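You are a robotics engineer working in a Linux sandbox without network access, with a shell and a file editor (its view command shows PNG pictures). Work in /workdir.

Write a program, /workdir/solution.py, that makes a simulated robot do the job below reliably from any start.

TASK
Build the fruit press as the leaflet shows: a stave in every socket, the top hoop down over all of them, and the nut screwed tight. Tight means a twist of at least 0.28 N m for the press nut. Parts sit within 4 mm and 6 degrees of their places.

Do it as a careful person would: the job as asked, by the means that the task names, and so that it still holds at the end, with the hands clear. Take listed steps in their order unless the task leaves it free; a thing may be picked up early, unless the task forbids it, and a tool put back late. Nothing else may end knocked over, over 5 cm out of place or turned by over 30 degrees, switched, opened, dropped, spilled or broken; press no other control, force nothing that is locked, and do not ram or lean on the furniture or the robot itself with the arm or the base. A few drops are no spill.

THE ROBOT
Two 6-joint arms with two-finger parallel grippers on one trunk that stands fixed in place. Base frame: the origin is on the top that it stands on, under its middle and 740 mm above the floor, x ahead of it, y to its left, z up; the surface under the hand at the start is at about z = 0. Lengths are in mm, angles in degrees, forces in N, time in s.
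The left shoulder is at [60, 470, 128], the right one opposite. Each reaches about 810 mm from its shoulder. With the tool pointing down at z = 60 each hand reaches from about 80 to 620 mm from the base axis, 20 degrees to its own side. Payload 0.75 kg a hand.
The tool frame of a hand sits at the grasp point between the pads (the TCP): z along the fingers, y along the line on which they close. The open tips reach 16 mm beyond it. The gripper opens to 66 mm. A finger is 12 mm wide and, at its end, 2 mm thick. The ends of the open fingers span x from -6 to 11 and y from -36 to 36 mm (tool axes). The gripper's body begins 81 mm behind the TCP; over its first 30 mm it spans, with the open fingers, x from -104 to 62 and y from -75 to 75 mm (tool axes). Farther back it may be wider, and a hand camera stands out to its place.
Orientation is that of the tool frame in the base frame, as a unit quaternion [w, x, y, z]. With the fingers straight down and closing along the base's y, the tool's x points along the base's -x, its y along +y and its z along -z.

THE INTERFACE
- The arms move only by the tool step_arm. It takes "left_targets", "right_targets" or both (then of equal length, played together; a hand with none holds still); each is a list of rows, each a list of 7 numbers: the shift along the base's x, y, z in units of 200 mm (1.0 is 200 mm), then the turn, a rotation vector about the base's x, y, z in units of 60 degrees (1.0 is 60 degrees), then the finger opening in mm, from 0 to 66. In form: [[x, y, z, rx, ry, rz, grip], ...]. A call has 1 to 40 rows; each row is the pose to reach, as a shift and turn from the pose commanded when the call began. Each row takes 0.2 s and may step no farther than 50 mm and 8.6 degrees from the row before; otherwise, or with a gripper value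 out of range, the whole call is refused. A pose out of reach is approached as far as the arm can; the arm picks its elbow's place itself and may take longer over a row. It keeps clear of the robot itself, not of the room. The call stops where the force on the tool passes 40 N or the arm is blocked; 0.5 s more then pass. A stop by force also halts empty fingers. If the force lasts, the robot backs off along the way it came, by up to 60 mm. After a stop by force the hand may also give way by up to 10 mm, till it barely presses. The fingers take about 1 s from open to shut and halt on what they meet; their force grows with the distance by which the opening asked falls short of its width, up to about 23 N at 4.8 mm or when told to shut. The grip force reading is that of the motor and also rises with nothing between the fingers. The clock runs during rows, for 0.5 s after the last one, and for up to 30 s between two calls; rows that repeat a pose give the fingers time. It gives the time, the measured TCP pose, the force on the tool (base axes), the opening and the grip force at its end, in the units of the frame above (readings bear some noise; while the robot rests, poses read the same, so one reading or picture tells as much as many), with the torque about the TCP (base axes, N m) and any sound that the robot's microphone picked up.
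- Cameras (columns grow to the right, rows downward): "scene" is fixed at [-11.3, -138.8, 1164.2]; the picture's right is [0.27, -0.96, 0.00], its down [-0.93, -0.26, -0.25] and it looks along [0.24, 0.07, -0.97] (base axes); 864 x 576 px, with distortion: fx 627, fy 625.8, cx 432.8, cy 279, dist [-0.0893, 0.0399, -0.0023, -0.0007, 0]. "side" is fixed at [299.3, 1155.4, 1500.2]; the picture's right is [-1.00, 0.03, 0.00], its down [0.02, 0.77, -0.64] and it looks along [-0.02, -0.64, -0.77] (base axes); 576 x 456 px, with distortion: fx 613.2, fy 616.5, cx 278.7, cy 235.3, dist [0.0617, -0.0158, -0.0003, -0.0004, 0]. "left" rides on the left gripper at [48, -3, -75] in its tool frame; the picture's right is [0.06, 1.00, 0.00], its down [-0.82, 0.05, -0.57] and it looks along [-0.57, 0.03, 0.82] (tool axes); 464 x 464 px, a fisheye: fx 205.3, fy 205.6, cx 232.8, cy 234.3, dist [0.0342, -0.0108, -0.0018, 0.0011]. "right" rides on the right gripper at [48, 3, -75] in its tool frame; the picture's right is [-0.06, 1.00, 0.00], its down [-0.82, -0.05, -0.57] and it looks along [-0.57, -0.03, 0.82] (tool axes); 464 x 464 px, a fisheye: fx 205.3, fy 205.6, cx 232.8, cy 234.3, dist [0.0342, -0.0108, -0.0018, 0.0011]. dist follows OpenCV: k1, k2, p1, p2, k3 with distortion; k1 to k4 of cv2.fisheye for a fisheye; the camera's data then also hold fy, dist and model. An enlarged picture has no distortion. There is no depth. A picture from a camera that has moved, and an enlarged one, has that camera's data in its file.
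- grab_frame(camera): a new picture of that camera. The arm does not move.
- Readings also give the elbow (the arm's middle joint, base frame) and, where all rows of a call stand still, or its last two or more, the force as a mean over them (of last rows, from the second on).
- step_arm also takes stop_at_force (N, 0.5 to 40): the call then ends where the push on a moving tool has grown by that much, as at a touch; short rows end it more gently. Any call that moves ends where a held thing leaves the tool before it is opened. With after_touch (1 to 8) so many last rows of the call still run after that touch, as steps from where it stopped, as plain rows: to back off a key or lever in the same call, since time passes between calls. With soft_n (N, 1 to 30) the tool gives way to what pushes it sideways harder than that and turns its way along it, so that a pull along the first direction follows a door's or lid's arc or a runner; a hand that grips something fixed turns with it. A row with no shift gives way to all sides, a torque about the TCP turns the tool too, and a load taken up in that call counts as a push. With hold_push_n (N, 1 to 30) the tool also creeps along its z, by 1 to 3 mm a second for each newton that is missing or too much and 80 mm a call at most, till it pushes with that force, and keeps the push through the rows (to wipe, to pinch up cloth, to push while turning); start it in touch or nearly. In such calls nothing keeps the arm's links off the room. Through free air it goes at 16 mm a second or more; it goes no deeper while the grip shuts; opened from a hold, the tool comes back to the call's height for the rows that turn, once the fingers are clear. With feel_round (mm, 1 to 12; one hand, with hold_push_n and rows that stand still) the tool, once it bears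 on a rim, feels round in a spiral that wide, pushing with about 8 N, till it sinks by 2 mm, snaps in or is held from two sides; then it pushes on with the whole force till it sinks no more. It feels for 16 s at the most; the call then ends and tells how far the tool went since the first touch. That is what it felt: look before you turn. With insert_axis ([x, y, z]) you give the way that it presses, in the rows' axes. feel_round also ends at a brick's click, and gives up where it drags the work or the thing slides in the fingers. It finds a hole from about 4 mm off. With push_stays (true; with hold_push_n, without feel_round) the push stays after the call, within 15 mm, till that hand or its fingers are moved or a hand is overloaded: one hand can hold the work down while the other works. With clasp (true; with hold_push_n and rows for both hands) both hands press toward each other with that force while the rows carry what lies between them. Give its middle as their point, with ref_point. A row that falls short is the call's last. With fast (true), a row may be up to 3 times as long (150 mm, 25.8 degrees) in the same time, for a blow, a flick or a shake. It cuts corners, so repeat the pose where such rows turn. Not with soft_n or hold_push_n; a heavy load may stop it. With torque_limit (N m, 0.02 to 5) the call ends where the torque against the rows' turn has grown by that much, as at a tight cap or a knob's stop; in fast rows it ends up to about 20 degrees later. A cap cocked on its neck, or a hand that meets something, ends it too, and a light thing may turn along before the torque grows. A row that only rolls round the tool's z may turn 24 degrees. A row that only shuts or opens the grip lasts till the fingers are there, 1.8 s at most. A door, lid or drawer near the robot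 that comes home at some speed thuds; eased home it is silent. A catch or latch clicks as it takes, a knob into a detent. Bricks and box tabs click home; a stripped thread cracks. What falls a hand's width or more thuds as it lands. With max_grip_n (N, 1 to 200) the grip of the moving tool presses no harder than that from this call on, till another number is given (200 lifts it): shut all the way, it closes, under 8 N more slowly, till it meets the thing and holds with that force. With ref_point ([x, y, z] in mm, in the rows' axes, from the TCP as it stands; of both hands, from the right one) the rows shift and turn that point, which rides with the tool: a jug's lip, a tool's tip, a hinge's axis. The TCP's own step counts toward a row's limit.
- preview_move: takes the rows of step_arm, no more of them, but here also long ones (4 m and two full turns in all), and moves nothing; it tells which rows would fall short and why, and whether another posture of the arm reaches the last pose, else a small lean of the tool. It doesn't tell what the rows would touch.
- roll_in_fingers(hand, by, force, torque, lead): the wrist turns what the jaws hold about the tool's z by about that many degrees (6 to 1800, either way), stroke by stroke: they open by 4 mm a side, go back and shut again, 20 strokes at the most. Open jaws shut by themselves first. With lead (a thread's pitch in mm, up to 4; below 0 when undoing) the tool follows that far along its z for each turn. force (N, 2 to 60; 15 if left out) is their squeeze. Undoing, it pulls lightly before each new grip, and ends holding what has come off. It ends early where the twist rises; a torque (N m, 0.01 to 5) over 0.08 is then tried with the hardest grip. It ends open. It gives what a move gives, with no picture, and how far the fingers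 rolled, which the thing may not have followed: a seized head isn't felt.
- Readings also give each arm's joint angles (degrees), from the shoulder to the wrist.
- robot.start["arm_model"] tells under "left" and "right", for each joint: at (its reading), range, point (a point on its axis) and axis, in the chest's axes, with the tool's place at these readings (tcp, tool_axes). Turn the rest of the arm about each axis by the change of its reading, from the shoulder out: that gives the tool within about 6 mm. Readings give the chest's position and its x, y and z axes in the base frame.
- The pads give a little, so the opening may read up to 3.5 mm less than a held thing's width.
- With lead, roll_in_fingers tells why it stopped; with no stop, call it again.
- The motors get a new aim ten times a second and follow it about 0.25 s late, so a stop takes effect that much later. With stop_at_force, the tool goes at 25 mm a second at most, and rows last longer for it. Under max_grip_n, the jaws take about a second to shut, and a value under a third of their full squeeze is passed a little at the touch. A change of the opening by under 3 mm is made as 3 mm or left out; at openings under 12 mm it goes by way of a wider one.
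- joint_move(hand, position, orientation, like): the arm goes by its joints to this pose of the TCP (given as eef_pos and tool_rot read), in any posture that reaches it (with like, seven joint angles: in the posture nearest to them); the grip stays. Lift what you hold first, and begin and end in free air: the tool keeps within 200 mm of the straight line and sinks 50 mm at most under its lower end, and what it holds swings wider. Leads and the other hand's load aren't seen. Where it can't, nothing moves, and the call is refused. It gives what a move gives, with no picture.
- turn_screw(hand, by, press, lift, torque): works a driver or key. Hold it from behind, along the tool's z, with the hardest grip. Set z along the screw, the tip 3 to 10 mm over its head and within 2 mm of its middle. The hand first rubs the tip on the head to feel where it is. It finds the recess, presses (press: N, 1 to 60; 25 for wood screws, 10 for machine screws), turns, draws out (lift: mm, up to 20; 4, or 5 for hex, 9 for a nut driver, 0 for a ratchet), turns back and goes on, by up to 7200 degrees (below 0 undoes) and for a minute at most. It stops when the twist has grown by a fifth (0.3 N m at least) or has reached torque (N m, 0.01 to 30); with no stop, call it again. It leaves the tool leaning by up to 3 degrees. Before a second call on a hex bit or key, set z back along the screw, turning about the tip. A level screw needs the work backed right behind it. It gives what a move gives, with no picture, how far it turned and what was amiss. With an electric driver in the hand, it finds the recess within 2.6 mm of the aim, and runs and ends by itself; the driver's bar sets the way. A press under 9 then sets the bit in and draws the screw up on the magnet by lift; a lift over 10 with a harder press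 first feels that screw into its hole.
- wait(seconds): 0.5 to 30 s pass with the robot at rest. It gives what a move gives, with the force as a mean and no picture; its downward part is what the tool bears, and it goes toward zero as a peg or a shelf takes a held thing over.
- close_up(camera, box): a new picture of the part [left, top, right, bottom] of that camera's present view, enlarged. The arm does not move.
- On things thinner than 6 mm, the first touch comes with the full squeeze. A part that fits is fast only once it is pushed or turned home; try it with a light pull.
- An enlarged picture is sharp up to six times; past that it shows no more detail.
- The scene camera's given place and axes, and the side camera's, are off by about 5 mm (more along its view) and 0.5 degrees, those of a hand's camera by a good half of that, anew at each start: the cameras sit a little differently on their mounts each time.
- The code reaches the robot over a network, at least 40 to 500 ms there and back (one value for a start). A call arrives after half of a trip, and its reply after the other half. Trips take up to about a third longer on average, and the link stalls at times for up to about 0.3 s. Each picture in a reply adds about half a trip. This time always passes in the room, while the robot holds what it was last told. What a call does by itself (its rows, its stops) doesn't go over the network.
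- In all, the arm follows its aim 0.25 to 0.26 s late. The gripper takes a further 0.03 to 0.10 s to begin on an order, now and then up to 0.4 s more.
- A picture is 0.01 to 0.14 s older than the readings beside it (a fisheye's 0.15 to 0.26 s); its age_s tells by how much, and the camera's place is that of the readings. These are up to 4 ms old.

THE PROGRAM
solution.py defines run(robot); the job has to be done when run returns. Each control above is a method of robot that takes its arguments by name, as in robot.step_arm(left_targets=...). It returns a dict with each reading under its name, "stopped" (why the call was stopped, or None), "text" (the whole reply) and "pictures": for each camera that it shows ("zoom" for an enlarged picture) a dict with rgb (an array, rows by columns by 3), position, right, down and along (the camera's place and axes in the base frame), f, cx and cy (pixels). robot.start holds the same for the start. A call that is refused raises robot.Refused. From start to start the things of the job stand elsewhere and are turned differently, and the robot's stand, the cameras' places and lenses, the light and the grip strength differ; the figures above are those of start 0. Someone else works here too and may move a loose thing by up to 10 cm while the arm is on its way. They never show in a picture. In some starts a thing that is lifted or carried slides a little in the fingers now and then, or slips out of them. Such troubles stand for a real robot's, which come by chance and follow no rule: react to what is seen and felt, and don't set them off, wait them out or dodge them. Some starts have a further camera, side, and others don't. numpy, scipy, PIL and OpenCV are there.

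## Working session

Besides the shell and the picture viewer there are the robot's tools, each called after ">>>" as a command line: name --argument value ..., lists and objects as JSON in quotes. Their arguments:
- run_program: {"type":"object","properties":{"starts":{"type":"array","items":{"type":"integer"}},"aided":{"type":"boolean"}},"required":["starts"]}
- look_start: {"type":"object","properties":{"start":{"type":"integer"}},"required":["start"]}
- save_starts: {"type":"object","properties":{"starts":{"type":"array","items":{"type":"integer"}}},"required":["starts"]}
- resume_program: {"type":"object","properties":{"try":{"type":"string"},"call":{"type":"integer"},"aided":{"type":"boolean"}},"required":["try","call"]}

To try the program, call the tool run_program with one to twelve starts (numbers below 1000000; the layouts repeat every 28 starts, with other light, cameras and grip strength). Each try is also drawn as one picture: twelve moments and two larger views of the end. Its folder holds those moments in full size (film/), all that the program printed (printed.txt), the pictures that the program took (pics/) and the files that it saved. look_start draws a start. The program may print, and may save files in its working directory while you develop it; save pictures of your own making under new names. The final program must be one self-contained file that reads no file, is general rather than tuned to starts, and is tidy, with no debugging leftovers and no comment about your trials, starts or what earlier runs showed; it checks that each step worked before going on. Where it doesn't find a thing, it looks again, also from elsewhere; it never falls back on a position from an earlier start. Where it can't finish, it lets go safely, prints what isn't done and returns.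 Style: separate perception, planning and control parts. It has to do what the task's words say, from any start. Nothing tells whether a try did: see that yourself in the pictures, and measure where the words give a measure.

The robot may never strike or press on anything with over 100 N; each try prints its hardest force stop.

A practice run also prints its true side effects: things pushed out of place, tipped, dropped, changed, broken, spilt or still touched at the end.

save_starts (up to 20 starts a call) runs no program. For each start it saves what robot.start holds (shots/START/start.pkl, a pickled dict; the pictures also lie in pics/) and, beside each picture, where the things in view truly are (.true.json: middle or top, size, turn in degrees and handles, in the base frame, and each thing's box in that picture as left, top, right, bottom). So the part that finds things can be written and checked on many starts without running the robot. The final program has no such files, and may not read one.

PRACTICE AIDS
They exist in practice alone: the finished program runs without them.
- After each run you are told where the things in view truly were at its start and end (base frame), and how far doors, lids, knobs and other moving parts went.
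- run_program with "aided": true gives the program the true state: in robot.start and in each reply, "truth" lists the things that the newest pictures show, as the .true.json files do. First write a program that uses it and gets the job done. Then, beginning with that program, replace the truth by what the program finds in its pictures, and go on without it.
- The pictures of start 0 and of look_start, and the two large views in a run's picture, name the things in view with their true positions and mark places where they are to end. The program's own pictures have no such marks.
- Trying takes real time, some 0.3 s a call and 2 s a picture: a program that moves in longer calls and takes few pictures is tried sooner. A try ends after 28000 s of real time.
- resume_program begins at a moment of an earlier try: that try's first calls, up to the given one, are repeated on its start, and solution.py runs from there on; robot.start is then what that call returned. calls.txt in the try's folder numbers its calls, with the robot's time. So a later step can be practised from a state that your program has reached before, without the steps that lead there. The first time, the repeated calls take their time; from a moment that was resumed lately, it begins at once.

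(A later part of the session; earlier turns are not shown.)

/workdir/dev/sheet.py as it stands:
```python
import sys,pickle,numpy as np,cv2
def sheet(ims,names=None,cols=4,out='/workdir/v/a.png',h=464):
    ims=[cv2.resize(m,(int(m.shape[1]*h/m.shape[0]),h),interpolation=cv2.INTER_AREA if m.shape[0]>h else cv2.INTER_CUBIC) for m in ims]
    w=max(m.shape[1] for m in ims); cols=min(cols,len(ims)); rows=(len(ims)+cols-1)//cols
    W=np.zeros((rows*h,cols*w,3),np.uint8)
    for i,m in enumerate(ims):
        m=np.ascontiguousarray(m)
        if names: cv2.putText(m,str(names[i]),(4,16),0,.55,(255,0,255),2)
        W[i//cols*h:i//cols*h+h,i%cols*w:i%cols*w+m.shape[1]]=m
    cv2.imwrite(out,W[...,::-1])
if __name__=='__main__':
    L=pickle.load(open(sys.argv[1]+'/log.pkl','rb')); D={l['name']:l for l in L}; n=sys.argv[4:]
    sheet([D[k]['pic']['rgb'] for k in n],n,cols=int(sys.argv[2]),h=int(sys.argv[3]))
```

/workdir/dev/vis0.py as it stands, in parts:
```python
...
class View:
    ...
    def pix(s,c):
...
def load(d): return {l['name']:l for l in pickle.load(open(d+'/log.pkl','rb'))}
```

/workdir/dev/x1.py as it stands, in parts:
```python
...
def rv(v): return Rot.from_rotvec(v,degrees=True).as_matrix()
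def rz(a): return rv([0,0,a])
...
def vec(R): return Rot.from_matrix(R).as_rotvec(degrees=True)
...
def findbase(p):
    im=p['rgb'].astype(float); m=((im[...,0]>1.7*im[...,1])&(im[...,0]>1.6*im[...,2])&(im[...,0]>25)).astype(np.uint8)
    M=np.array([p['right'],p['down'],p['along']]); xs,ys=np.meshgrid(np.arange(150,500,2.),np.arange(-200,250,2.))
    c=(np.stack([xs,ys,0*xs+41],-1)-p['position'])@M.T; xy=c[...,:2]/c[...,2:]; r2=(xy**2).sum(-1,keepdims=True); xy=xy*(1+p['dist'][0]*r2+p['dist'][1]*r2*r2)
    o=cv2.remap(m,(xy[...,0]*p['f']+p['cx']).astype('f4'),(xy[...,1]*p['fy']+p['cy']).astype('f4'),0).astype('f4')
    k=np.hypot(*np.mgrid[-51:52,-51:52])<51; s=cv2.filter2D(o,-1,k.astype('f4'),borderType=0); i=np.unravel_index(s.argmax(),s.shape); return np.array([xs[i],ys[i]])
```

```bash
cd /workdir; ls runs; cat runs/006*/printed.txt | cut -c1-175 | head -34
```

```text
003_start0
004_start0
005_start0
006_start0
006_start1
[-26.3 -11.3  88.   -0.  103.7 -26.2] [-26.26 -11.41  88.09   0.   103.58 -26.26] [ 0.03 -0.26 -0.14]
[  0.  -19.2  90.8   0.  108.9   0.1] [  0.02 -19.28  90.83   0.   108.9    0.14] [ 0.32 -0.1  -0.15]
base [312.  24.  45.]
l t 8.0 p [355.3  97.8 225.2] err [-0.82  5.37 -2.05] [ 0.1  1.4 -0.1] dq [ 0.87 -0.4   0.58 -1.61  0.6   1.22] F [-7.1  9.4 -2.9] w 66.1
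l t 9.5 p [355.4  97.5 225.4] err [-0.72  5.07 -1.85] [ 0.1  1.2 -0. ] dq [ 0.79 -0.4   0.57 -1.41  0.53  1.07] F [-5.4  8.8 -2.3] w 66.1 wait
l t 11.5 p [355.4  96.9 225.7] err [-0.72  4.47 -1.55] [ 0.1  1.2 -0. ] dq [ 0.73 -0.31  0.4  -1.39  0.61  1.02] F [-5.7  8.7 -1.8] w 66.1 wait
l t 14.5 p [355.6  96.4 225.9] err [-0.52  3.97 -1.35] [-0.   1.2 -0.2] dq [ 0.78 -0.29  0.37 -1.56  0.48  1.28] F [-4.7  6.  -1. ] w 66.1 wait
l t 19.5 p [356.   95.7 225.8] err [-0.12  3.27 -1.45] [-0.   1.2 -0.2] dq [ 0.77 -0.14  0.19 -1.55  0.51  1.27] F [-4.1  5.5 -1. ] w 66.1 wait
l t 22.3 p [232.6  15.9 278.4] err [ 1.7   2.03 -0.65] [-0.   0.4 -0.2] dq [ 0.48 -0.31  0.57 -0.53 -0.19  0.54] F [ -6.   19.2 -11.1] w 66.1
l t 23.8 p [232.5  15.7 278.5] err [ 1.6   1.83 -0.55] [-0.1  0.5 -0.3] dq [ 0.52 -0.3   0.55 -0.65 -0.23  0.64] F [ -4.8  16.2 -10.1] w 66.1 wait
l t 25.7 p [232.4  15.5 278.7] err [ 1.5   1.63 -0.35] [-0.1  0.5 -0.3] dq [ 0.49 -0.25  0.43 -0.64 -0.16  0.62] F [-4.9 13.7 -8.2] w 66.1 wait
l t 28.7 p [232.3  15.1 278.6] err [ 1.4   1.23 -0.45] [-0.1  0.5 -0.3] dq [ 0.46 -0.17  0.33 -0.64 -0.13  0.59] F [-3.9 11.4 -6.2] w 66.1 wait
l t 33.7 p [232.1  14.8 278.4] err [ 1.2   0.93 -0.65] [-0.1  0.5 -0.3] dq [ 0.43 -0.13  0.3  -0.63 -0.15  0.56] F [-3.4  9.  -4.8] w 66.1 wait
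l t 38.1 p [247.4 104.8 220.2] err [  0.98  -3.75 -12.09] [ 1.6  0.4 -0.2] dq [-0.35  1.81 -0.19  0.41 -0.04 -0.11] F [  8.5 -16.4   4.4] w 66.1
l t 39.5 p [247.3 105.1 220.3] err [  0.88  -3.45 -11.99] [ 1.6  0.4 -0.1] dq [-0.34  1.74 -0.11  0.41 -0.06 -0.22] F [  8.9 -15.4   4.2] w 66.1 wait
l t 41.4 p [247.2 105.3 220.5] err [  0.78  -3.25 -11.79] [ 1.6  0.4 -0.1] dq [-0.33  1.7  -0.09  0.41 -0.04 -0.22] F [  7.6 -11.9   3. ] w 66.1 wait
l t 44.4 p [247.  105.5 220.8] err [  0.58  -3.05 -11.49] [ 1.6  0.4 -0.1] dq [-0.34  1.64 -0.07  0.41 -0.   -0.23] F [  5.6 -11.2   2.2] w 66.1 wait
l t 49.3 p [246.9 106.3 221.4] err [  0.48  -2.25 -10.89] [ 1.5  0.5 -0.1] dq [-0.27  1.43  0.12  0.35 -0.06 -0.16] F [ 5.3 -8.3  1.2] w 66.1 wait
l t 125.5 p [250.2 -19.  250.8] err [-0.25  0.31 -2.18] [-0.   0.3 -0. ] dq [ 0.11 -0.4   1.11 -0.37 -0.63 -0.07] F [ -7.6  20.8 -10.4] w 66.1
l t 127.3 p [250.3 -19.1 250.9] err [-1.15  0.21 -2.08] [-0.   0.3 -0.1] dq [ 0.01 -0.47  1.23 -0.37 -0.66 -0.08] F [ -8.1  23.7 -11.9] w 66.1
l t 129.0 p [250.7 -19.8 250.9] err [-1.75 -0.49 -2.08] [-0.   0.3 -0.1] dq [-0.08 -0.26  0.85 -0.35 -0.48 -0.14] F [ -8.5  22.9 -13.1] w 66.1
l t 130.8 p [251.4 -19.6 250.9] err [-2.05 -0.29 -2.08] [-0.   0.3 -0.1] dq [-0.1  -0.4   1.1  -0.35 -0.58 -0.18] F [ -8.9  22.7 -11.8] w 66.1
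l t 132.5 p [251.3 -19.7 250.1] err [-1.15 -0.39 -2.88] [ 0.2  0.4 -0.1] dq [-0.02 -0.09  0.71 -0.33 -0.35 -0.07] F [ 1.7 -5.3  5.8] w 66.1
l t 134.2 p [251.3 -19.7 249.8] err [-0.15 -0.39 -3.18] [ 0.2  0.4 -0.1] dq [ 0.09 -0.    0.6  -0.35 -0.35  0.04] F [-3.   9.8 -4.4] w 66.1
l t 136.0 p [250.7 -20.1 249.8] err [ 0.25 -0.79 -3.18] [ 0.2  0.5 -0.3] dq [ 0.15  0.37 -0.08 -0.42  0.03  0.29] F [-1.3  4.5 -1.1] w 66.1
l t 137.7 p [249.6 -20.2 249.5] err [ 0.15 -0.89 -3.48] [ 0.2  0.5 -0.3] dq [ 0.14  0.34  0.03 -0.42 -0.05  0.26] F [0.9 0.6 1.2] w 66.1
l t 139.5 p [250.  -20.5 244.6] err [ 0.55 -1.19 -6.38] [ 0.6  0.6 -0.2] dq [ 0.18  0.73 -0.11 -0.45  0.12  0.23] F [  4.1 -11.6   8. ] w 66.1
l t 141.2 p [250.3 -21.3 239.6] err [ 0.85 -1.99 -9.38] [ 0.8  0.7 -0.3] dq [ 0.21  1.04 -0.08 -0.51  0.02  0.31] F [  4.4 -15.3   8.4] w 66.1
l t 143.1 p [250.2 -21.7 232.7] err [  0.75  -2.39 -14.28] [ 1.5  0.9 -0.2] dq [ 0.15  1.48  0.09 -0.41  0.06  0.24] F [  7.4 -20.7   9.6] w 66.1
l t 144.8 p [250.1 -21.6 234. ] err [  0.65  -2.29 -14.98] [ 1.3  0.7 -0.2] dq [ 0.12  0.92  1.25 -0.39 -0.78  0.12] F [-2.4  9.6 -9.5] w 66.1
l t 146.6 p [249.9 -21.  239.8] err [  0.45  -1.69 -11.18] [ 0.9  0.7 -0.2] dq [ 0.14  0.68  0.94 -0.42 -0.55  0.08] F [-4.2 12.8 -9.6] w 66.1
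l t 148.4 p [249.4 -20.6 244.1] err [-0.05 -1.29 -8.88] [ 0.8  0.6 -0.2] dq [ 0.1   0.52  0.78 -0.43 -0.38  0.07] F [ -4.5  16.  -10.3] w 66.1
r t 157.4 p [241.1 -12.3 260.2] err [-1.97 -3.88 -6.24] [-0.6  0.7 -0.1] dq [-0.12 -0.55  1.83  0.44 -0.43  0.09] F [ -4.6 -15.   -8.6] w 66.1
r t 158.8 p [241.2 -12.  260.6] err [-1.87 -3.58 -5.84] [-0.5  0.7 -0.1] dq [-0.11 -0.55  1.78  0.41 -0.48  0.1 ] F [ -4.9 -14.7  -7.2] w 66.1 wait
```

```bash
cd /workdir
cat > dev/geo.py <<'E'
import sys; sys.path.insert(0,'/workdir/dev')
from vis0 import *
from x1 import rv,rz,vec,ik,fk,findbase
from sheet import sheet
np.set_printoptions(precision=2,suppress=True,linewidth=200)
G0=dict(R1o=102,R1i=99,z1=43,R2o=75,R2i=72.5,z2=53,a1=49.6,a2=52,z3=50,z4=50,hw=14.65,d1=52.6,d2=63.6,zt=183,rt=5,rs=6)
def circ(r,z,n,sgn):
    a=(np.arange(n)+.5)*2*np.pi/n; e=np.stack([np.cos(a),np.sin(a),0*a],1); return e*r+[0,0,z],np.stack([-e[:,1],e[:,0],0*a],1),e*sgn
def seg(a,b,n,out):
    a,b=np.array(a,float),np.array(b,float); f=((np.arange(n)+1)/(n+1))[:,None]; return a+(b-a)*f,np.tile((b-a)/np.linalg.norm(b-a),(n,1)),np.tile(out,(n,1)).astype(float)
def model(g):
    P=[('R1o',circ(g['R1o'],g['z1'],160,1)),('R1i',circ(g['R1i'],g['z1'],160,-1)),('R2o',circ(g['R2o'],g['z2'],120,1)),('R2i',circ(g['R2i'],g['z2'],120,-1))]
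    for k in range(10):
        R=rz(18+36*k); h=g['hw']
        for nm,s in [('a1',seg([g['a1'],-15,g['z3']],[g['a1'],15,g['z3']],7,[-1,0,0])),('a2',seg([g['a2'],-14,g['z3']],[g['a2'],14,g['z3']],7,[1,0,0])),
            ('hw',seg([g['d1'],h,g['z4']],[g['d2'],h,g['z4']],4,[0,-1,0])),('hw',seg([g['d1'],-h,g['z4']],[g['d2'],-h,g['z4']],4,[0,1,0])),
            ('d2',seg([g['d2'],h,g['z4']],rz(36)@[g['d2'],-h,g['z4']],3,rz(18)@[1,0,0]))]:
            P.append((nm,tuple(x@R.T for x in s)))
    names=sum([[n]*len(s[0]) for n,s in P],[])
    return [np.concatenate([s[i] for _,s in P]) for i in range(3)]+[np.array(names)]
def prof(img,u,n,offs):
    t=n[:,::-1]*[1,-1]; acc=0
    for k in(-1,0,1):
        m=(u[:,None]+n[:,None]*offs[None,:,None]+k*t[:,None]).astype('f4'); acc=acc+cv2.remap(img,m[...,0],m[...,1],cv2.INTER_LINEAR,borderMode=cv2.BORDER_REPLICATE)
    return acc/3
def normals(v,Xc,Tc,Nc):
    u=v.pix(Xc); t=v.pix(Xc+Tc*.1)-u; n=t[:,::-1]*[1,-1]; n/=np.linalg.norm(n,axis=1,keepdims=True)+1e-12
    n*=np.sign(((v.pix(Xc+Nc*.1)-u)*n).sum(1))[:,None]; return u,n
def peaks(resp,offs,sig,thr):
    m=(resp[:,1:-1]>=resp[:,:-2])&(resp[:,1:-1]>resp[:,2:])&(resp[:,1:-1]>thr)
    sc=np.where(m,np.sqrt(np.maximum(resp[:,1:-1],0))*np.exp(-.5*(offs[1:-1]/sig)**2),0); i=sc.argmax(1)+1; r=np.arange(len(i))
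    a,b,c=resp[r,i-1],resp[r,i],resp[r,i+1]; return offs[i]+(offs[1]-offs[0])*.5*(a-c)/np.minimum(a-2*b+c,-1e-9),sc.max(1)>0
def redmask(rgb):
    im=cv2.GaussianBlur(rgb.astype('f4'),(0,0),.8); return (im[...,0]>1.45*im[...,1]+4)&(im[...,0]>1.35*im[...,2]+4)&(im[...,1]<1.35*im[...,2]+6)
def measure(v,R,t,M,L):
    X,T,N,nm=M; Xc=X@R.T+t; u,n=normals(v,Xc,T@R.T,N@R.T); offs=np.arange(-L-1,L+1.01,.5)
    p=prof(v.img,u,n,offs); d=-np.gradient(p,axis=1)*2
    resp=np.where((nm=='R1o')[:,None],d[...,0]-d[...,2]*1.0,d[...,0])
    o,good=peaks(resp,offs,L/1.5,3)
    H,W=v.rgb.shape[:2]; ins=(u>3).all(1)&(u<[W-4,H-4]).all(1); ui=np.clip(np.round(u-n*.5).astype(int),0,[W-1,H-1])
    good&=ins&(v.red[ui[:,1],ui[:,0]]|(L>5))
    return u+n*o[:,None],n,good
def prep(v):
    v.img=v.rgb.astype('f4'); v.red=redmask(v.rgb)
def fitpose(v,R,t,M,Ls=(6,4,3,2,2),which=None):
    for L in Ls:
        q,n,g=measure(v,R,t,M,L)
        if which is not None: g&=np.isin(M[3],which)
        X=M[0][g]
        f=lambda x:((v.pix(X@(rv(x[:3])@R).T+t+x[3:])-q[g])*n[g]).sum(1)
        s=least_squares(f,np.zeros(6),loss='cauchy',f_scale=L/5,max_nfev=12); R=rv(s.x[:3])@R; t=t+s.x[3:]
    return R,t,(np.abs(s.fun)<.6).sum()
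def coarse(v,R,t,M):
    # silhouette of the pan
    for L in (25,15,8,5):
        X,T,N=circ(102,43,120,1); u,n=normals(v,X@R.T+t,T@R.T,N@R.T); offs=np.arange(-L-3,L+3.1,1.)
        p=prof(cv2.GaussianBlur(v.red.astype('f4'),(0,0),1),u,n,offs); o,g=peaks(-np.gradient(p,axis=1),offs,L*2,.1); q=u+n*o[:,None]
        cam=-R.T@t; side=(N@cam-102)>0   # near side shows the rim's lower edge
        X=X.copy(); X[side,2]=25
        f=lambda x:np.r_[((v.pix((X[g]@R.T+t)@rv(x[:3]).T+x[3:])-q[g])*n[g]).sum(1),x[:3]*.3,x[3:]*.2]
        s=least_squares(f,np.zeros(6),loss='soft_l1',f_scale=1); R=rv(s.x[:3])@R; t=rv(s.x[:3])@t+s.x[3:]
    return R,t
def draw(v,R,t,M,k=1):
    im=cv2.resize(v.rgb,None,fx=k,fy=k,interpolation=cv2.INTER_CUBIC); u=(v.pix(M[0]@R.T+t)+.5)*k-.5
    for a in u: 
        if np.abs(a).max()<5000: cv2.circle(im,(int(round(a[0])),int(round(a[1]))),0,(0,255,0),-1)
    return im
def findpose(v,B,M,yaws=(-12,-8,-4,0,4,8,12)):
    prep(v); R=v.R@rz(B[2]); t=v.R@(np.r_[B[:2],0]-v.C); R,t=coarse(v,R,t,M)
    R,t,_=fitpose(v,R,t,M,(4,3),['R1o','R1i','R2o','R2i']) if 0 else (R,t,0)
    return max([fitpose(v,R@rz(y),t,M) for y in yaws],key=lambda r:r[2])
if __name__=='__main__':
    D=load('runs/006_start0'); D5=load('runs/005_start0'); M=model(G0); V={}
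    for k,l in list(D.items())+[(k,D5[k]) for k in ['base_side','L2z','L3z','L4z','R5z']]:
        if k=='scene': continue
        v=View(l['pic']); V[k]=(v,)+findpose(v,[311,24,0],M,(-4,0,4)); print(k,V[k][3],end='; ')
    pickle.dump(V,open('dev/V0.pkl','wb'))
    ks=['l0','l1','l2','r0','r1','L3z']
    sheet([draw(*V[k][:3],M,2) for k in ks],ks,3,h=660)
E
time python3 dev/geo.py
```

```text
base_scene 272; l0 322; l1 345; l2 275; l3 406; l4 399; l5 305; l6 351; l7 441; l8 321; l9 337; l10 352; l11 324; l12 390; l13 328; l14 351; l15 352; r0 456; r1 316; r2 492; r3 456; r4 349; r5 267; r6 391; r7 371; r8 395; r9 414; r10 321; r11 387; r12 385; r13 309; r14 446; r15 382; base_side 237; L2z 387; L3z 343; L4z 238; R5z 472; 
real	0m7.176s
user	0m6.622s
sys	0m0.617s
```

View /workdir/v/a.png

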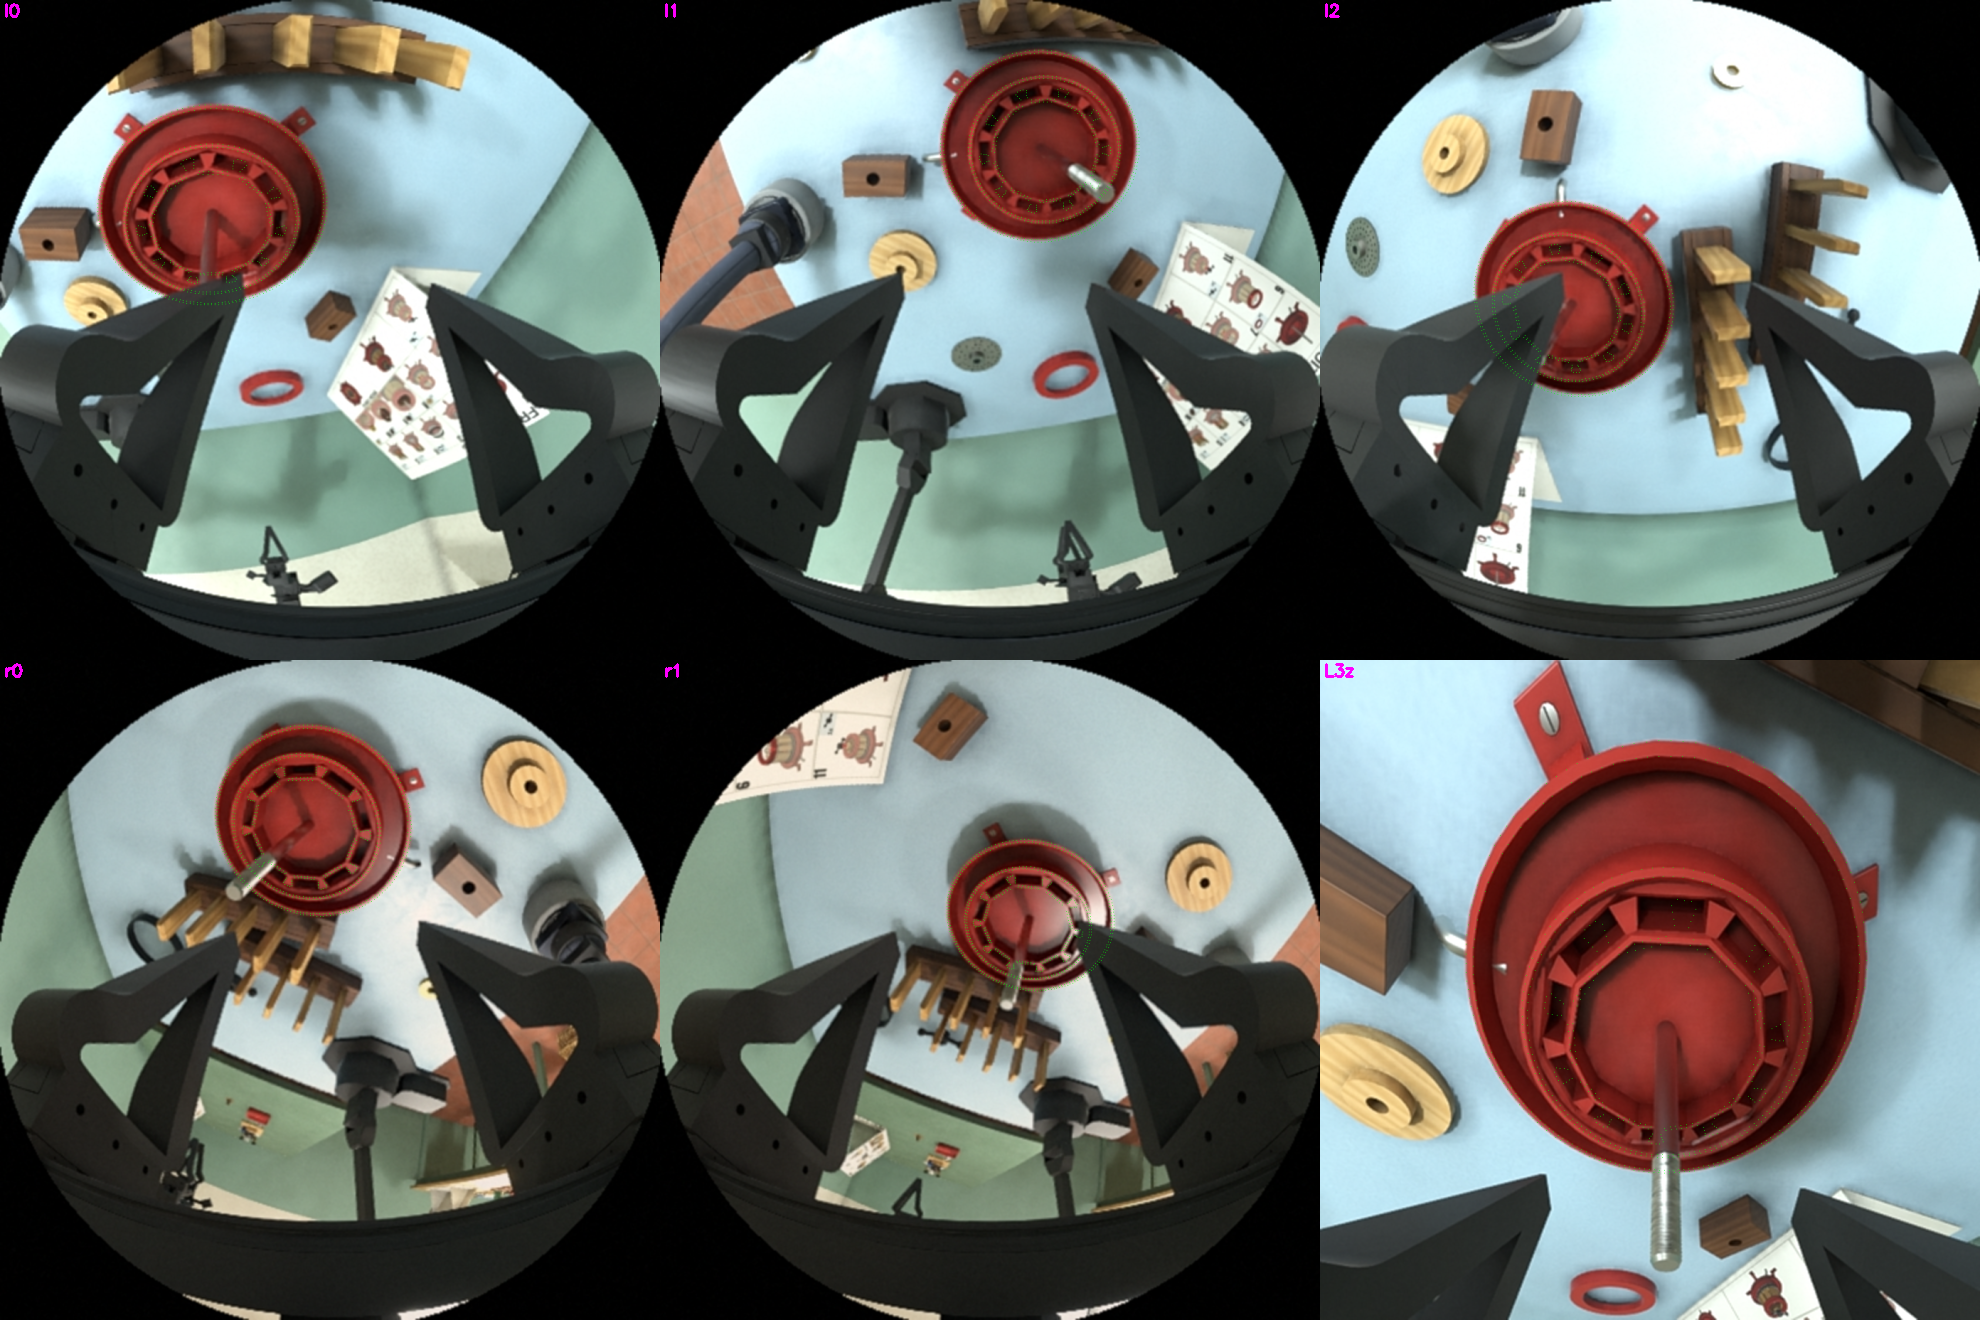

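```bash
cd /workdir; cat > dev/geo2.py <<'E'
from geo import *
V=pickle.load(open('/workdir/dev/V0.pkl','rb')); g=dict(G0); free=[k for k in g if k not in('R2o','z2','zt','rt','rs')]
P={k:[V[k][1],V[k][2]] for k in V}
for it,L in enumerate([4,3,3,2,2,2,1.5,1.5,1.5]):
    M=model(g); dM=[(model({**g,k:g[k]+.01})[0]-M[0])*100 for k in free]
    Hs=np.zeros((len(free),)*2); bs=np.zeros(len(free)); keep={}; res={}
    for k,(R,t) in P.items():
        v=V[k][0]; zoom=v.model is None
        q,n,gd=measure(v,R,t,M,L if zoom else min(L,2)); X=M[0][gd]; q=q[gd]; n=n[gd]
        f=lambda Xc:((v.pix(Xc)-q)*n).sum(1); Xc=X@R.T+t; r=f(Xc)
        Jp=np.stack([(f((X@R.T)@rv(e*.01).T+t)-r)*100 for e in np.eye(3)]+[(f(Xc+e*.01)-r)*100 for e in np.eye(3)],1)
        Jg=np.stack([(f(Xc+d[gd]@R.T*.01)-r)*100 for d in dM],1)
        w=1/(1+(r/(L/3))**2); A=Jp.T@(Jp*w[:,None]); Bm=Jp.T@(Jg*w[:,None]); Ai=np.linalg.inv(A); a=Jp.T@(w*r)
        ww=1 if zoom else .02
        Hs+=ww*(Jg.T@(Jg*w[:,None])-Bm.T@Ai@Bm); bs+=ww*(Jg.T@(w*r)-Bm.T@Ai@a); keep[k]=(Ai,a,Bm); res[k]=(r,X,M[3][gd])
    dg=-np.linalg.solve(Hs,bs)
    for k,d in zip(free,dg): g[k]+=d
    for k,(Ai,a,Bm) in keep.items():
        x=-Ai@(a+Bm@dg); P[k]=[rv(x[:3])@P[k][0],P[k][1]+x[3:]]
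print({k:round(float(x),2) for k,x in g.items()})
for k in ['base_scene','base_side']:
    v=V[k][0]; R,t=P[k]; print(k,np.linalg.norm(t+R@[0,0,50]),np.linalg.norm(v.C-[311,24,50]),vec(v.R.T@R))
pickle.dump((g,P),open('/workdir/dev/P0.pkl','wb'))
for nm in ['R1o','R1i','R2o','R2i']:
  for k in ['L3z','base_scene']:
    r,X,n=res[k]; s=n==nm; a=np.arctan2(X[s,1],X[s,0]); sp=np.array([(r[s]*np.exp(-1j*m*a)).mean()*2 for m in range(12,70)]); i=np.abs(sp).argmax(); print(nm,k,i+12,abs(sp[i]).round(2),np.degrees(np.angle(sp[i])).round())
M=model(g)
def dr(k,box,z):
    v=V[k][0]; im=cv2.resize(v.rgb,None,fx=z,fy=z,interpolation=cv2.INTER_CUBIC)
    ex=np.array([[0,0,183.],[0,0,27],[0,0,146]])
    for a in (v.pix(np.r_[M[0],ex]@P[k][0].T+P[k][1])+.5)*z-.5: cv2.circle(im,(int(round(a[0])),int(round(a[1]))),1,(0,255,0),-1)
    return im[box[1]*z:box[3]*z,box[0]*z:box[2]*z]
sheet([dr('L3z',[130,120,380,450],3),dr('base_scene',[260,110,590,440],3)],None,2,h=990)
E
python3 dev/geo2.py
```

```text
Traceback (most recent call last):
  File "/workdir/dev/geo2.py", line 16, in <module>
    dg=-np.linalg.solve(Hs,bs)
        ~~~~~~~~~~~~~~~^^^^^^^
numpy.linalg.LinAlgError: Singular matrix
```

View /workdir/v/a.png

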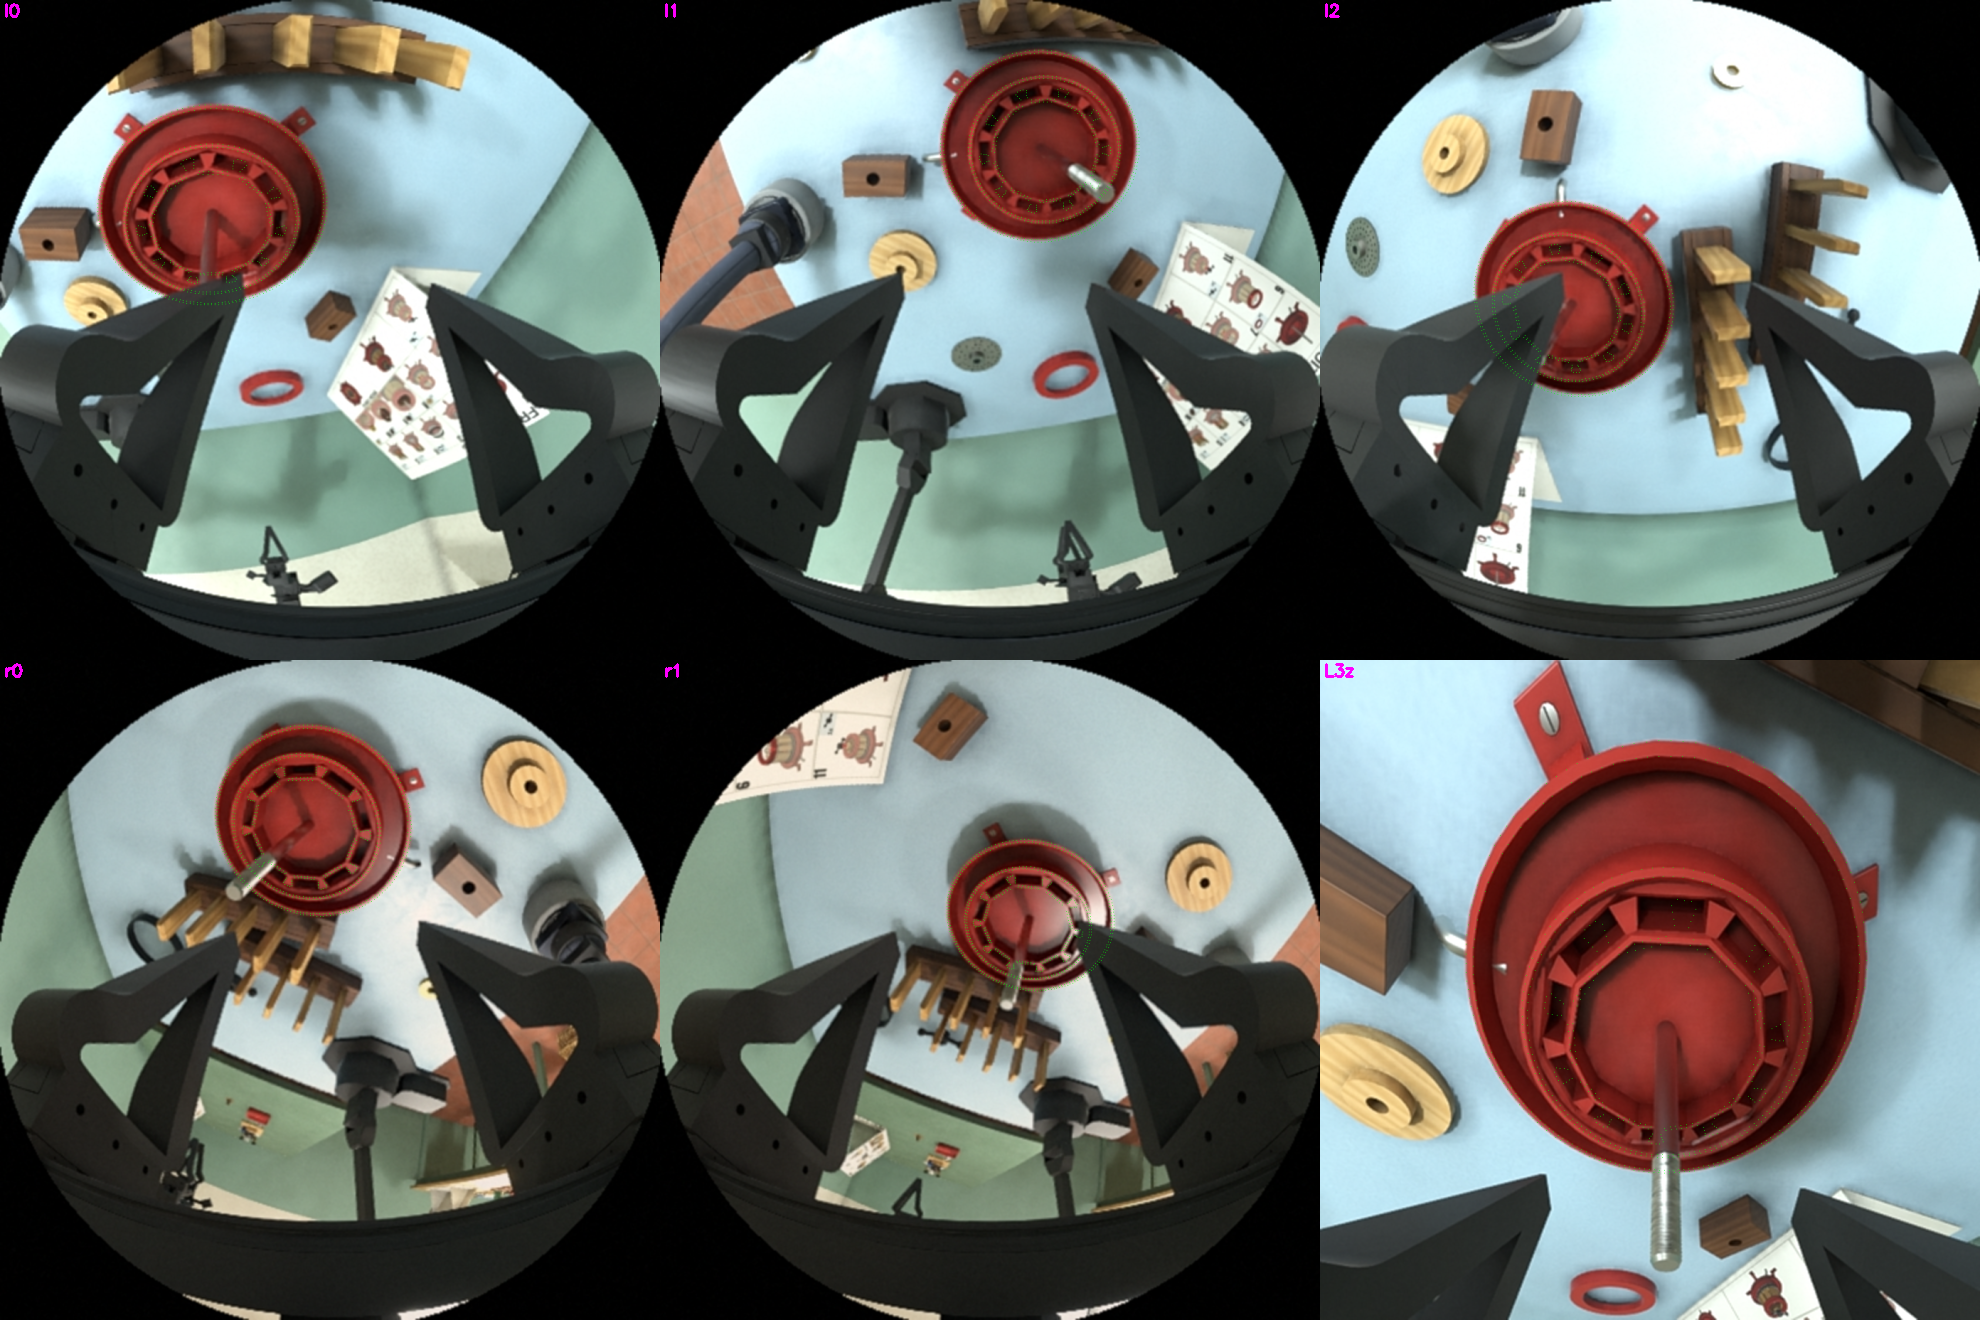

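```bash
cd /workdir; sed -i "s/not in('R2o','z2','zt','rt','rs')/not in('R2o','z2','zt','rt','rs','d1')/" dev/geo2.py; python3 dev/geo2.py; cat > dev/err.py <<'E'
from geo import *
g,_=pickle.load(open('/workdir/dev/P0.pkl','rb')); M=model(g); out={}
for st in (0,1):
    D=load('/workdir/runs/006_start%d'%st); B=findbase(D['scene']['pic']); v=View(D['base_scene']['pic'])
    R,t,n=findpose(v,[*B,0],M,range(-16,17,4)); Rw=v.R.T@R; yaw=vec(Rw)[2]; c=v.C+v.R.T@(t+R@[0,0,50]); print('base',c,vec(Rw),n)
    c=v.onz(v.pix(t+R@[0,0,50]),50); B=np.r_[c[:2],0]
    for k,l in D.items():
        if l['cam']=='scene': continue
        v=View(l['pic']); R,t,n=findpose(v,[*B[:2],yaw],M,(-4,0,4))
        Rc=R@rz(-yaw); C=B-Rc.T@t   # true camera
        p,Rt,q=l['arms'][l['cam']][:3]; E=Rc.T@v.R; pt=C+E@(p-v.C)
        out[st,k]=dict(p=p,R=Rt,q=q,E=E,pt=pt,n=n,h=l['cam'])
        if st==0 or k[0]=='l': print(k,n,'q',q.round(),'dp',(pt-p).round(1),'rot',vec(E).round(1),'tool',vec(Rt.T@E@Rt).round(1))
pickle.dump(out,open('/workdir/dev/err.pkl','wb'))
E
python3 dev/err.py
```

```text
{'R1o': 101.35, 'R1i': 98.05, 'z1': 41.25, 'R2o': 75.0, 'R2i': 72.26, 'z2': 53.0, 'a1': 49.37, 'a2': 52.77, 'z3': 47.26, 'z4': 47.19, 'hw': 14.39, 'd1': 52.6, 'd2': 64.37, 'zt': 183.0, 'rt': 5.0, 'rs': 6.0}
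base_scene 1173.805908107968 1171.2483810020829 [-1.05  0.96  2.23]
base_side 1854.5005861146985 1839.370242773325 [1.46 0.28 2.29]
R1o L3z 42 0.37 -16.0
R1o base_scene 16 0.18 -121.0
R1i L3z 48 0.12 -172.0
R1i base_scene 65 0.11 -109.0
R2o L3z 48 0.09 24.0
R2o base_scene 60 0.12 90.0
R2i L3z 17 0.1 108.0
R2i base_scene 60 0.18 -90.0
base [312.42  23.84  48.67] [ -0.37   0.13 -17.94] 613
l0 549 q [-53.   5.  88.   5.  60.  33.] dp [  3.5   2.5 -12.8] rot [0.3 2.6 2.5] tool [ 1.6  1.3 -3. ]
l1 591 q [-70.  19.  56.   2.  93.  31.] dp [ 6.   1.5 -8.5] rot [1.6 2.7 2.3] tool [ 2.5  1.4 -2.6]
l2 481 q [-60.  12.  77.  -6.  95. -53.] dp [ 4.1 -0.3 -6.6] rot [1.8 2.4 2.1] tool [-1.3  2.6 -2.3]
l3 532 q [-64.   4.  80.  -6.  79. -90.] dp [ 5.9 -1.  -7.9] rot [1.5 3.2 2.1] tool [-2.5  1.5 -2.9]
l4 554 q [-57.   4.  90.  -5.  63. -79.] dp [  5.9  -2.2 -10.1] rot [1.2 3.5 2.1] tool [-2.4  1.7 -3. ]
l5 537 q [-57.   1.  93.   5.  67.  85.] dp [  5.1   3.8 -11.6] rot [0.5 2.6 2.5] tool [ 2.1 -0.9 -2.8]
l6 598 q [-54.  14.  71.  -7.  93. 112.] dp [ 5.3  2.6 -8.2] rot [1.3 2.4 2.1] tool [ 1.6 -1.8 -2.4]
l7 577 q [-64.  21.  53.   3.  94.  10.] dp [ 4.1  0.5 -9.2] rot [1.4 2.4 2.3] tool [ 1.4  2.3 -2.5]
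l8 554 q [-61.  -2.  99.   4.  53.  49.] dp [  4.4   3.  -13.1] rot [0.4 2.8 2.4] tool [ 2.   0.6 -3.1]
l9 610 q [-59.  32.  45.   6.  98.  12.] dp [ 3.   1.  -9.8] rot [1.1 1.9 2.5] tool [ 1.3  1.9 -2.4]
l10 621 q [-58.  29.  49.   3.  88.  23.] dp [  3.2   0.9 -10.8] rot [1.1 2.2 2.4] tool [ 1.5  1.8 -2.5]
l11 548 q [-64.  -1.  90.  -1.  64. -50.] dp [  4.1  -1.1 -10.3] rot [1.3 3.1 2.3] tool [-1.3  2.3 -3. ]
l12 689 q [-61.  30.  38.  -8.  99.  73.] dp [ 5.5  3.4 -9.3] rot [1.3 2.3 1.8] tool [ 2.1 -0.4 -2.4]
l13 585 q [-52.  17.  69.   2.  83.  10.] dp [ 2.5  0.6 -9.9] rot [1.  2.3 2.5] tool [ 1.1  2.1 -2.6]
l14 592 q [-47.   1.  93.  -8.  62.  -8.] dp [  1.8  -0.7 -10.9] rot [0.7 3.  2.1] tool [ 0.2  2.3 -2.9]
l15 614 q [-72.  35.  34.   8. 104.  -1.] dp [ 5.5  2.6 -8.5] rot [0.8 2.4 2.4] tool [ 1.7  2.  -2.4]
r0 611 q [ 69.  15.  66.  -1.  81. -42.] dp [ 2.  -6.3 -3.4] rot [-0.7 -1.3  1.3] tool [ 0.6  0.7 -1.7]
r1 409 q [ 56.  15.  60.  -1.  91. -53.] dp [ 3.1 -9.3 -6.3] rot [-0.2 -1.3  1.4] tool [ 0.9  0.3 -1.6]
r2 599 q [ 66.  29.  42.   0. 115. -88.] dp [ 2.1 -6.6 -3.5] rot [-0.5 -1.   1. ] tool [-0.1  1.2 -0.9]
r3 588 q [ 58.  29.  45.  -6. 102.  39.] dp [ 4.3 -4.  -4. ] rot [-1.1 -1.5  1. ] tool [ 1.4 -1.2 -1.1]
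r4 599 q [ 65.  40.  32.  -0. 103. -38.] dp [ 1.5 -3.5 -5. ] rot [-0.8 -1.2  1. ] tool [ 1.   1.  -1.1]
r5 353 q [ 57.  11.  75.   0.  85. -73.] dp [ 2.6 -9.1 -5.9] rot [-0.5 -1.2  1.7] tool [ 0.5  0.9 -1.9]
r6 552 q [54.  5. 75.  1. 81. 27.] dp [ 4.  -8.5 -5.4] rot [-0.6 -1.8  1.2] tool [ 1.  -1.1 -1.7]
r7 469 q [ 66.  29.  42.  -2. 120. -64.] dp [ 2.1 -5.6 -3.5] rot [-0.3 -0.8  1.1] tool [ 0.6  0.9 -0.9]
r8 523 q [70. 21. 62.  2. 74. 81.] dp [ 4.9 -6.4 -4. ] rot [-0.6 -1.7  1.2] tool [ 0.2 -1.2 -1.7]
r9 568 q [ 64.  16.  61.  -6.  90. -14.] dp [ 4.1 -7.4 -4.1] rot [-0.2 -1.   1.3] tool [ 0.8 -0.2 -1.5]
r10 537 q [74. 16. 71. -4. 88. 94.] dp [ 5.1 -6.4 -4.4] rot [-0.3 -1.6  1.6] tool [-0.3 -1.5 -1.7]
r11 558 q [56.  6. 79.  4. 79. 40.] dp [ 5.3 -7.8 -5.4] rot [-0.7 -1.7  1.4] tool [ 0.9 -1.  -1.9]
r12 479 q [ 65.  25.  45.  10. 113. -14.] dp [ 4.3 -5.7 -3.7] rot [-0. -1.  1.] tool [ 1.   0.1 -1. ]
r13 445 q [ 55.  23.  56.   5.  96. -30.] dp [ 3.8 -6.8 -6. ] rot [-0.3 -1.3  1.4] tool [ 1.1  0.3 -1.6]
r14 602 q [ 68.  -1.  87.   5.  68. -31.] dp [  1.8 -10.   -4.5] rot [-0.2 -1.6  1.5] tool [ 0.8  0.1 -2.1]
r15 606 q [ 75.  13.  76.  -8.  71. 108.] dp [ 4.4 -7.3 -3.4] rot [-0.6 -1.7  1.4] tool [-0.5 -1.1 -1.9]
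base [310.29  22.27  44.33] [-0.14  0.24 17.93] 638
l0 630 q [-54.   5.  89.   6.  59.  32.] dp [  1.5  -4.5 -13.6] rot [0.5 0.2 0.4] tool [ 0.1  0.6 -0.2]
l1 682 q [-70.  18.  58.   2.  92.  31.] dp [  1.   -7.1 -13.9] rot [0.7 0.5 0. ] tool [ 0.6  0.6 -0. ]
l2 520 q [-60.  12.  77.  -6.  95. -52.] dp [ -2.   -3.5 -12.7] rot [1.  0.7 0. ] tool [-0.9  0.8 -0.1]
l3 640 q [-64.   4.  80.  -6.  79. -90.] dp [ -3.6  -4.6 -14.3] rot [0.9 0.9 0. ] tool [-1.2  0.4 -0.2]
l4 636 q [-58.   4.  91.  -4.  63. -79.] dp [ -2.1  -4.4 -15.2] rot [0.9 0.9 0.2] tool [-1.2  0.4 -0.4]
l5 630 q [-57.   0.  93.   5.  66.  85.] dp [  0.5  -6.9 -13.2] rot [0.4 0.4 0.1] tool [ 0.5 -0.  -0.1]
l6 677 q [-54.  14.  72.  -7.  92. 112.] dp [ -0.3  -8.9 -13.1] rot [0.4 0.5 0.1] tool [ 0.5 -0.4 -0.2]
l7 687 q [-64.  22.  52.   3.  94.  10.] dp [  0.2  -6.3 -14.1] rot [0.8 0.2 0. ] tool [-0.   0.9  0.1]
l8 634 q [-61.  -2. 100.   4.  52.  48.] dp [  1.2  -5.3 -14. ] rot [0.4 0.3 0.4] tool [ 0.3  0.5 -0.3]
l9 699 q [-60.  32.  45.   6.  98.  12.] dp [  0.8  -5.8 -14.7] rot [0.8 0.2 0. ] tool [-0.1  0.8  0.1]
l10 696 q [-58.  29.  51.   3.  88.  23.] dp [  0.9  -6.1 -14.4] rot [0.7 0.1 0. ] tool [-0.   0.7  0.1]
l11 632 q [-64.  -1.  91.  -0.  64. -50.] dp [ -2.5  -4.4 -15.3] rot [1.1 0.4 0.2] tool [-1.   0.6 -0.1]
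l12 748 q [-61.  29.  40.  -8.  98.  73.] dp [  0.7  -9.1 -13.9] rot [ 0.4  0.3 -0.1] tool [ 0.5  0.1 -0. ]
l13 653 q [-53.  16.  70.   2.  83.  10.] dp [  0.8  -5.  -13.1] rot [0.8 0.2 0.2] tool [-0.2  0.8 -0.1]
l14 657 q [-47.   1.  94.  -8.  61.  -8.] dp [  0.1  -3.5 -13.7] rot [0.7 0.4 0.3] tool [-0.5  0.7 -0.3]
l15 682 q [-72.  34.  36.   8. 103.  -2.] dp [  0.5  -5.6 -15.2] rot [ 0.8  0.3 -0.1] tool [0.  0.8 0.2]
```

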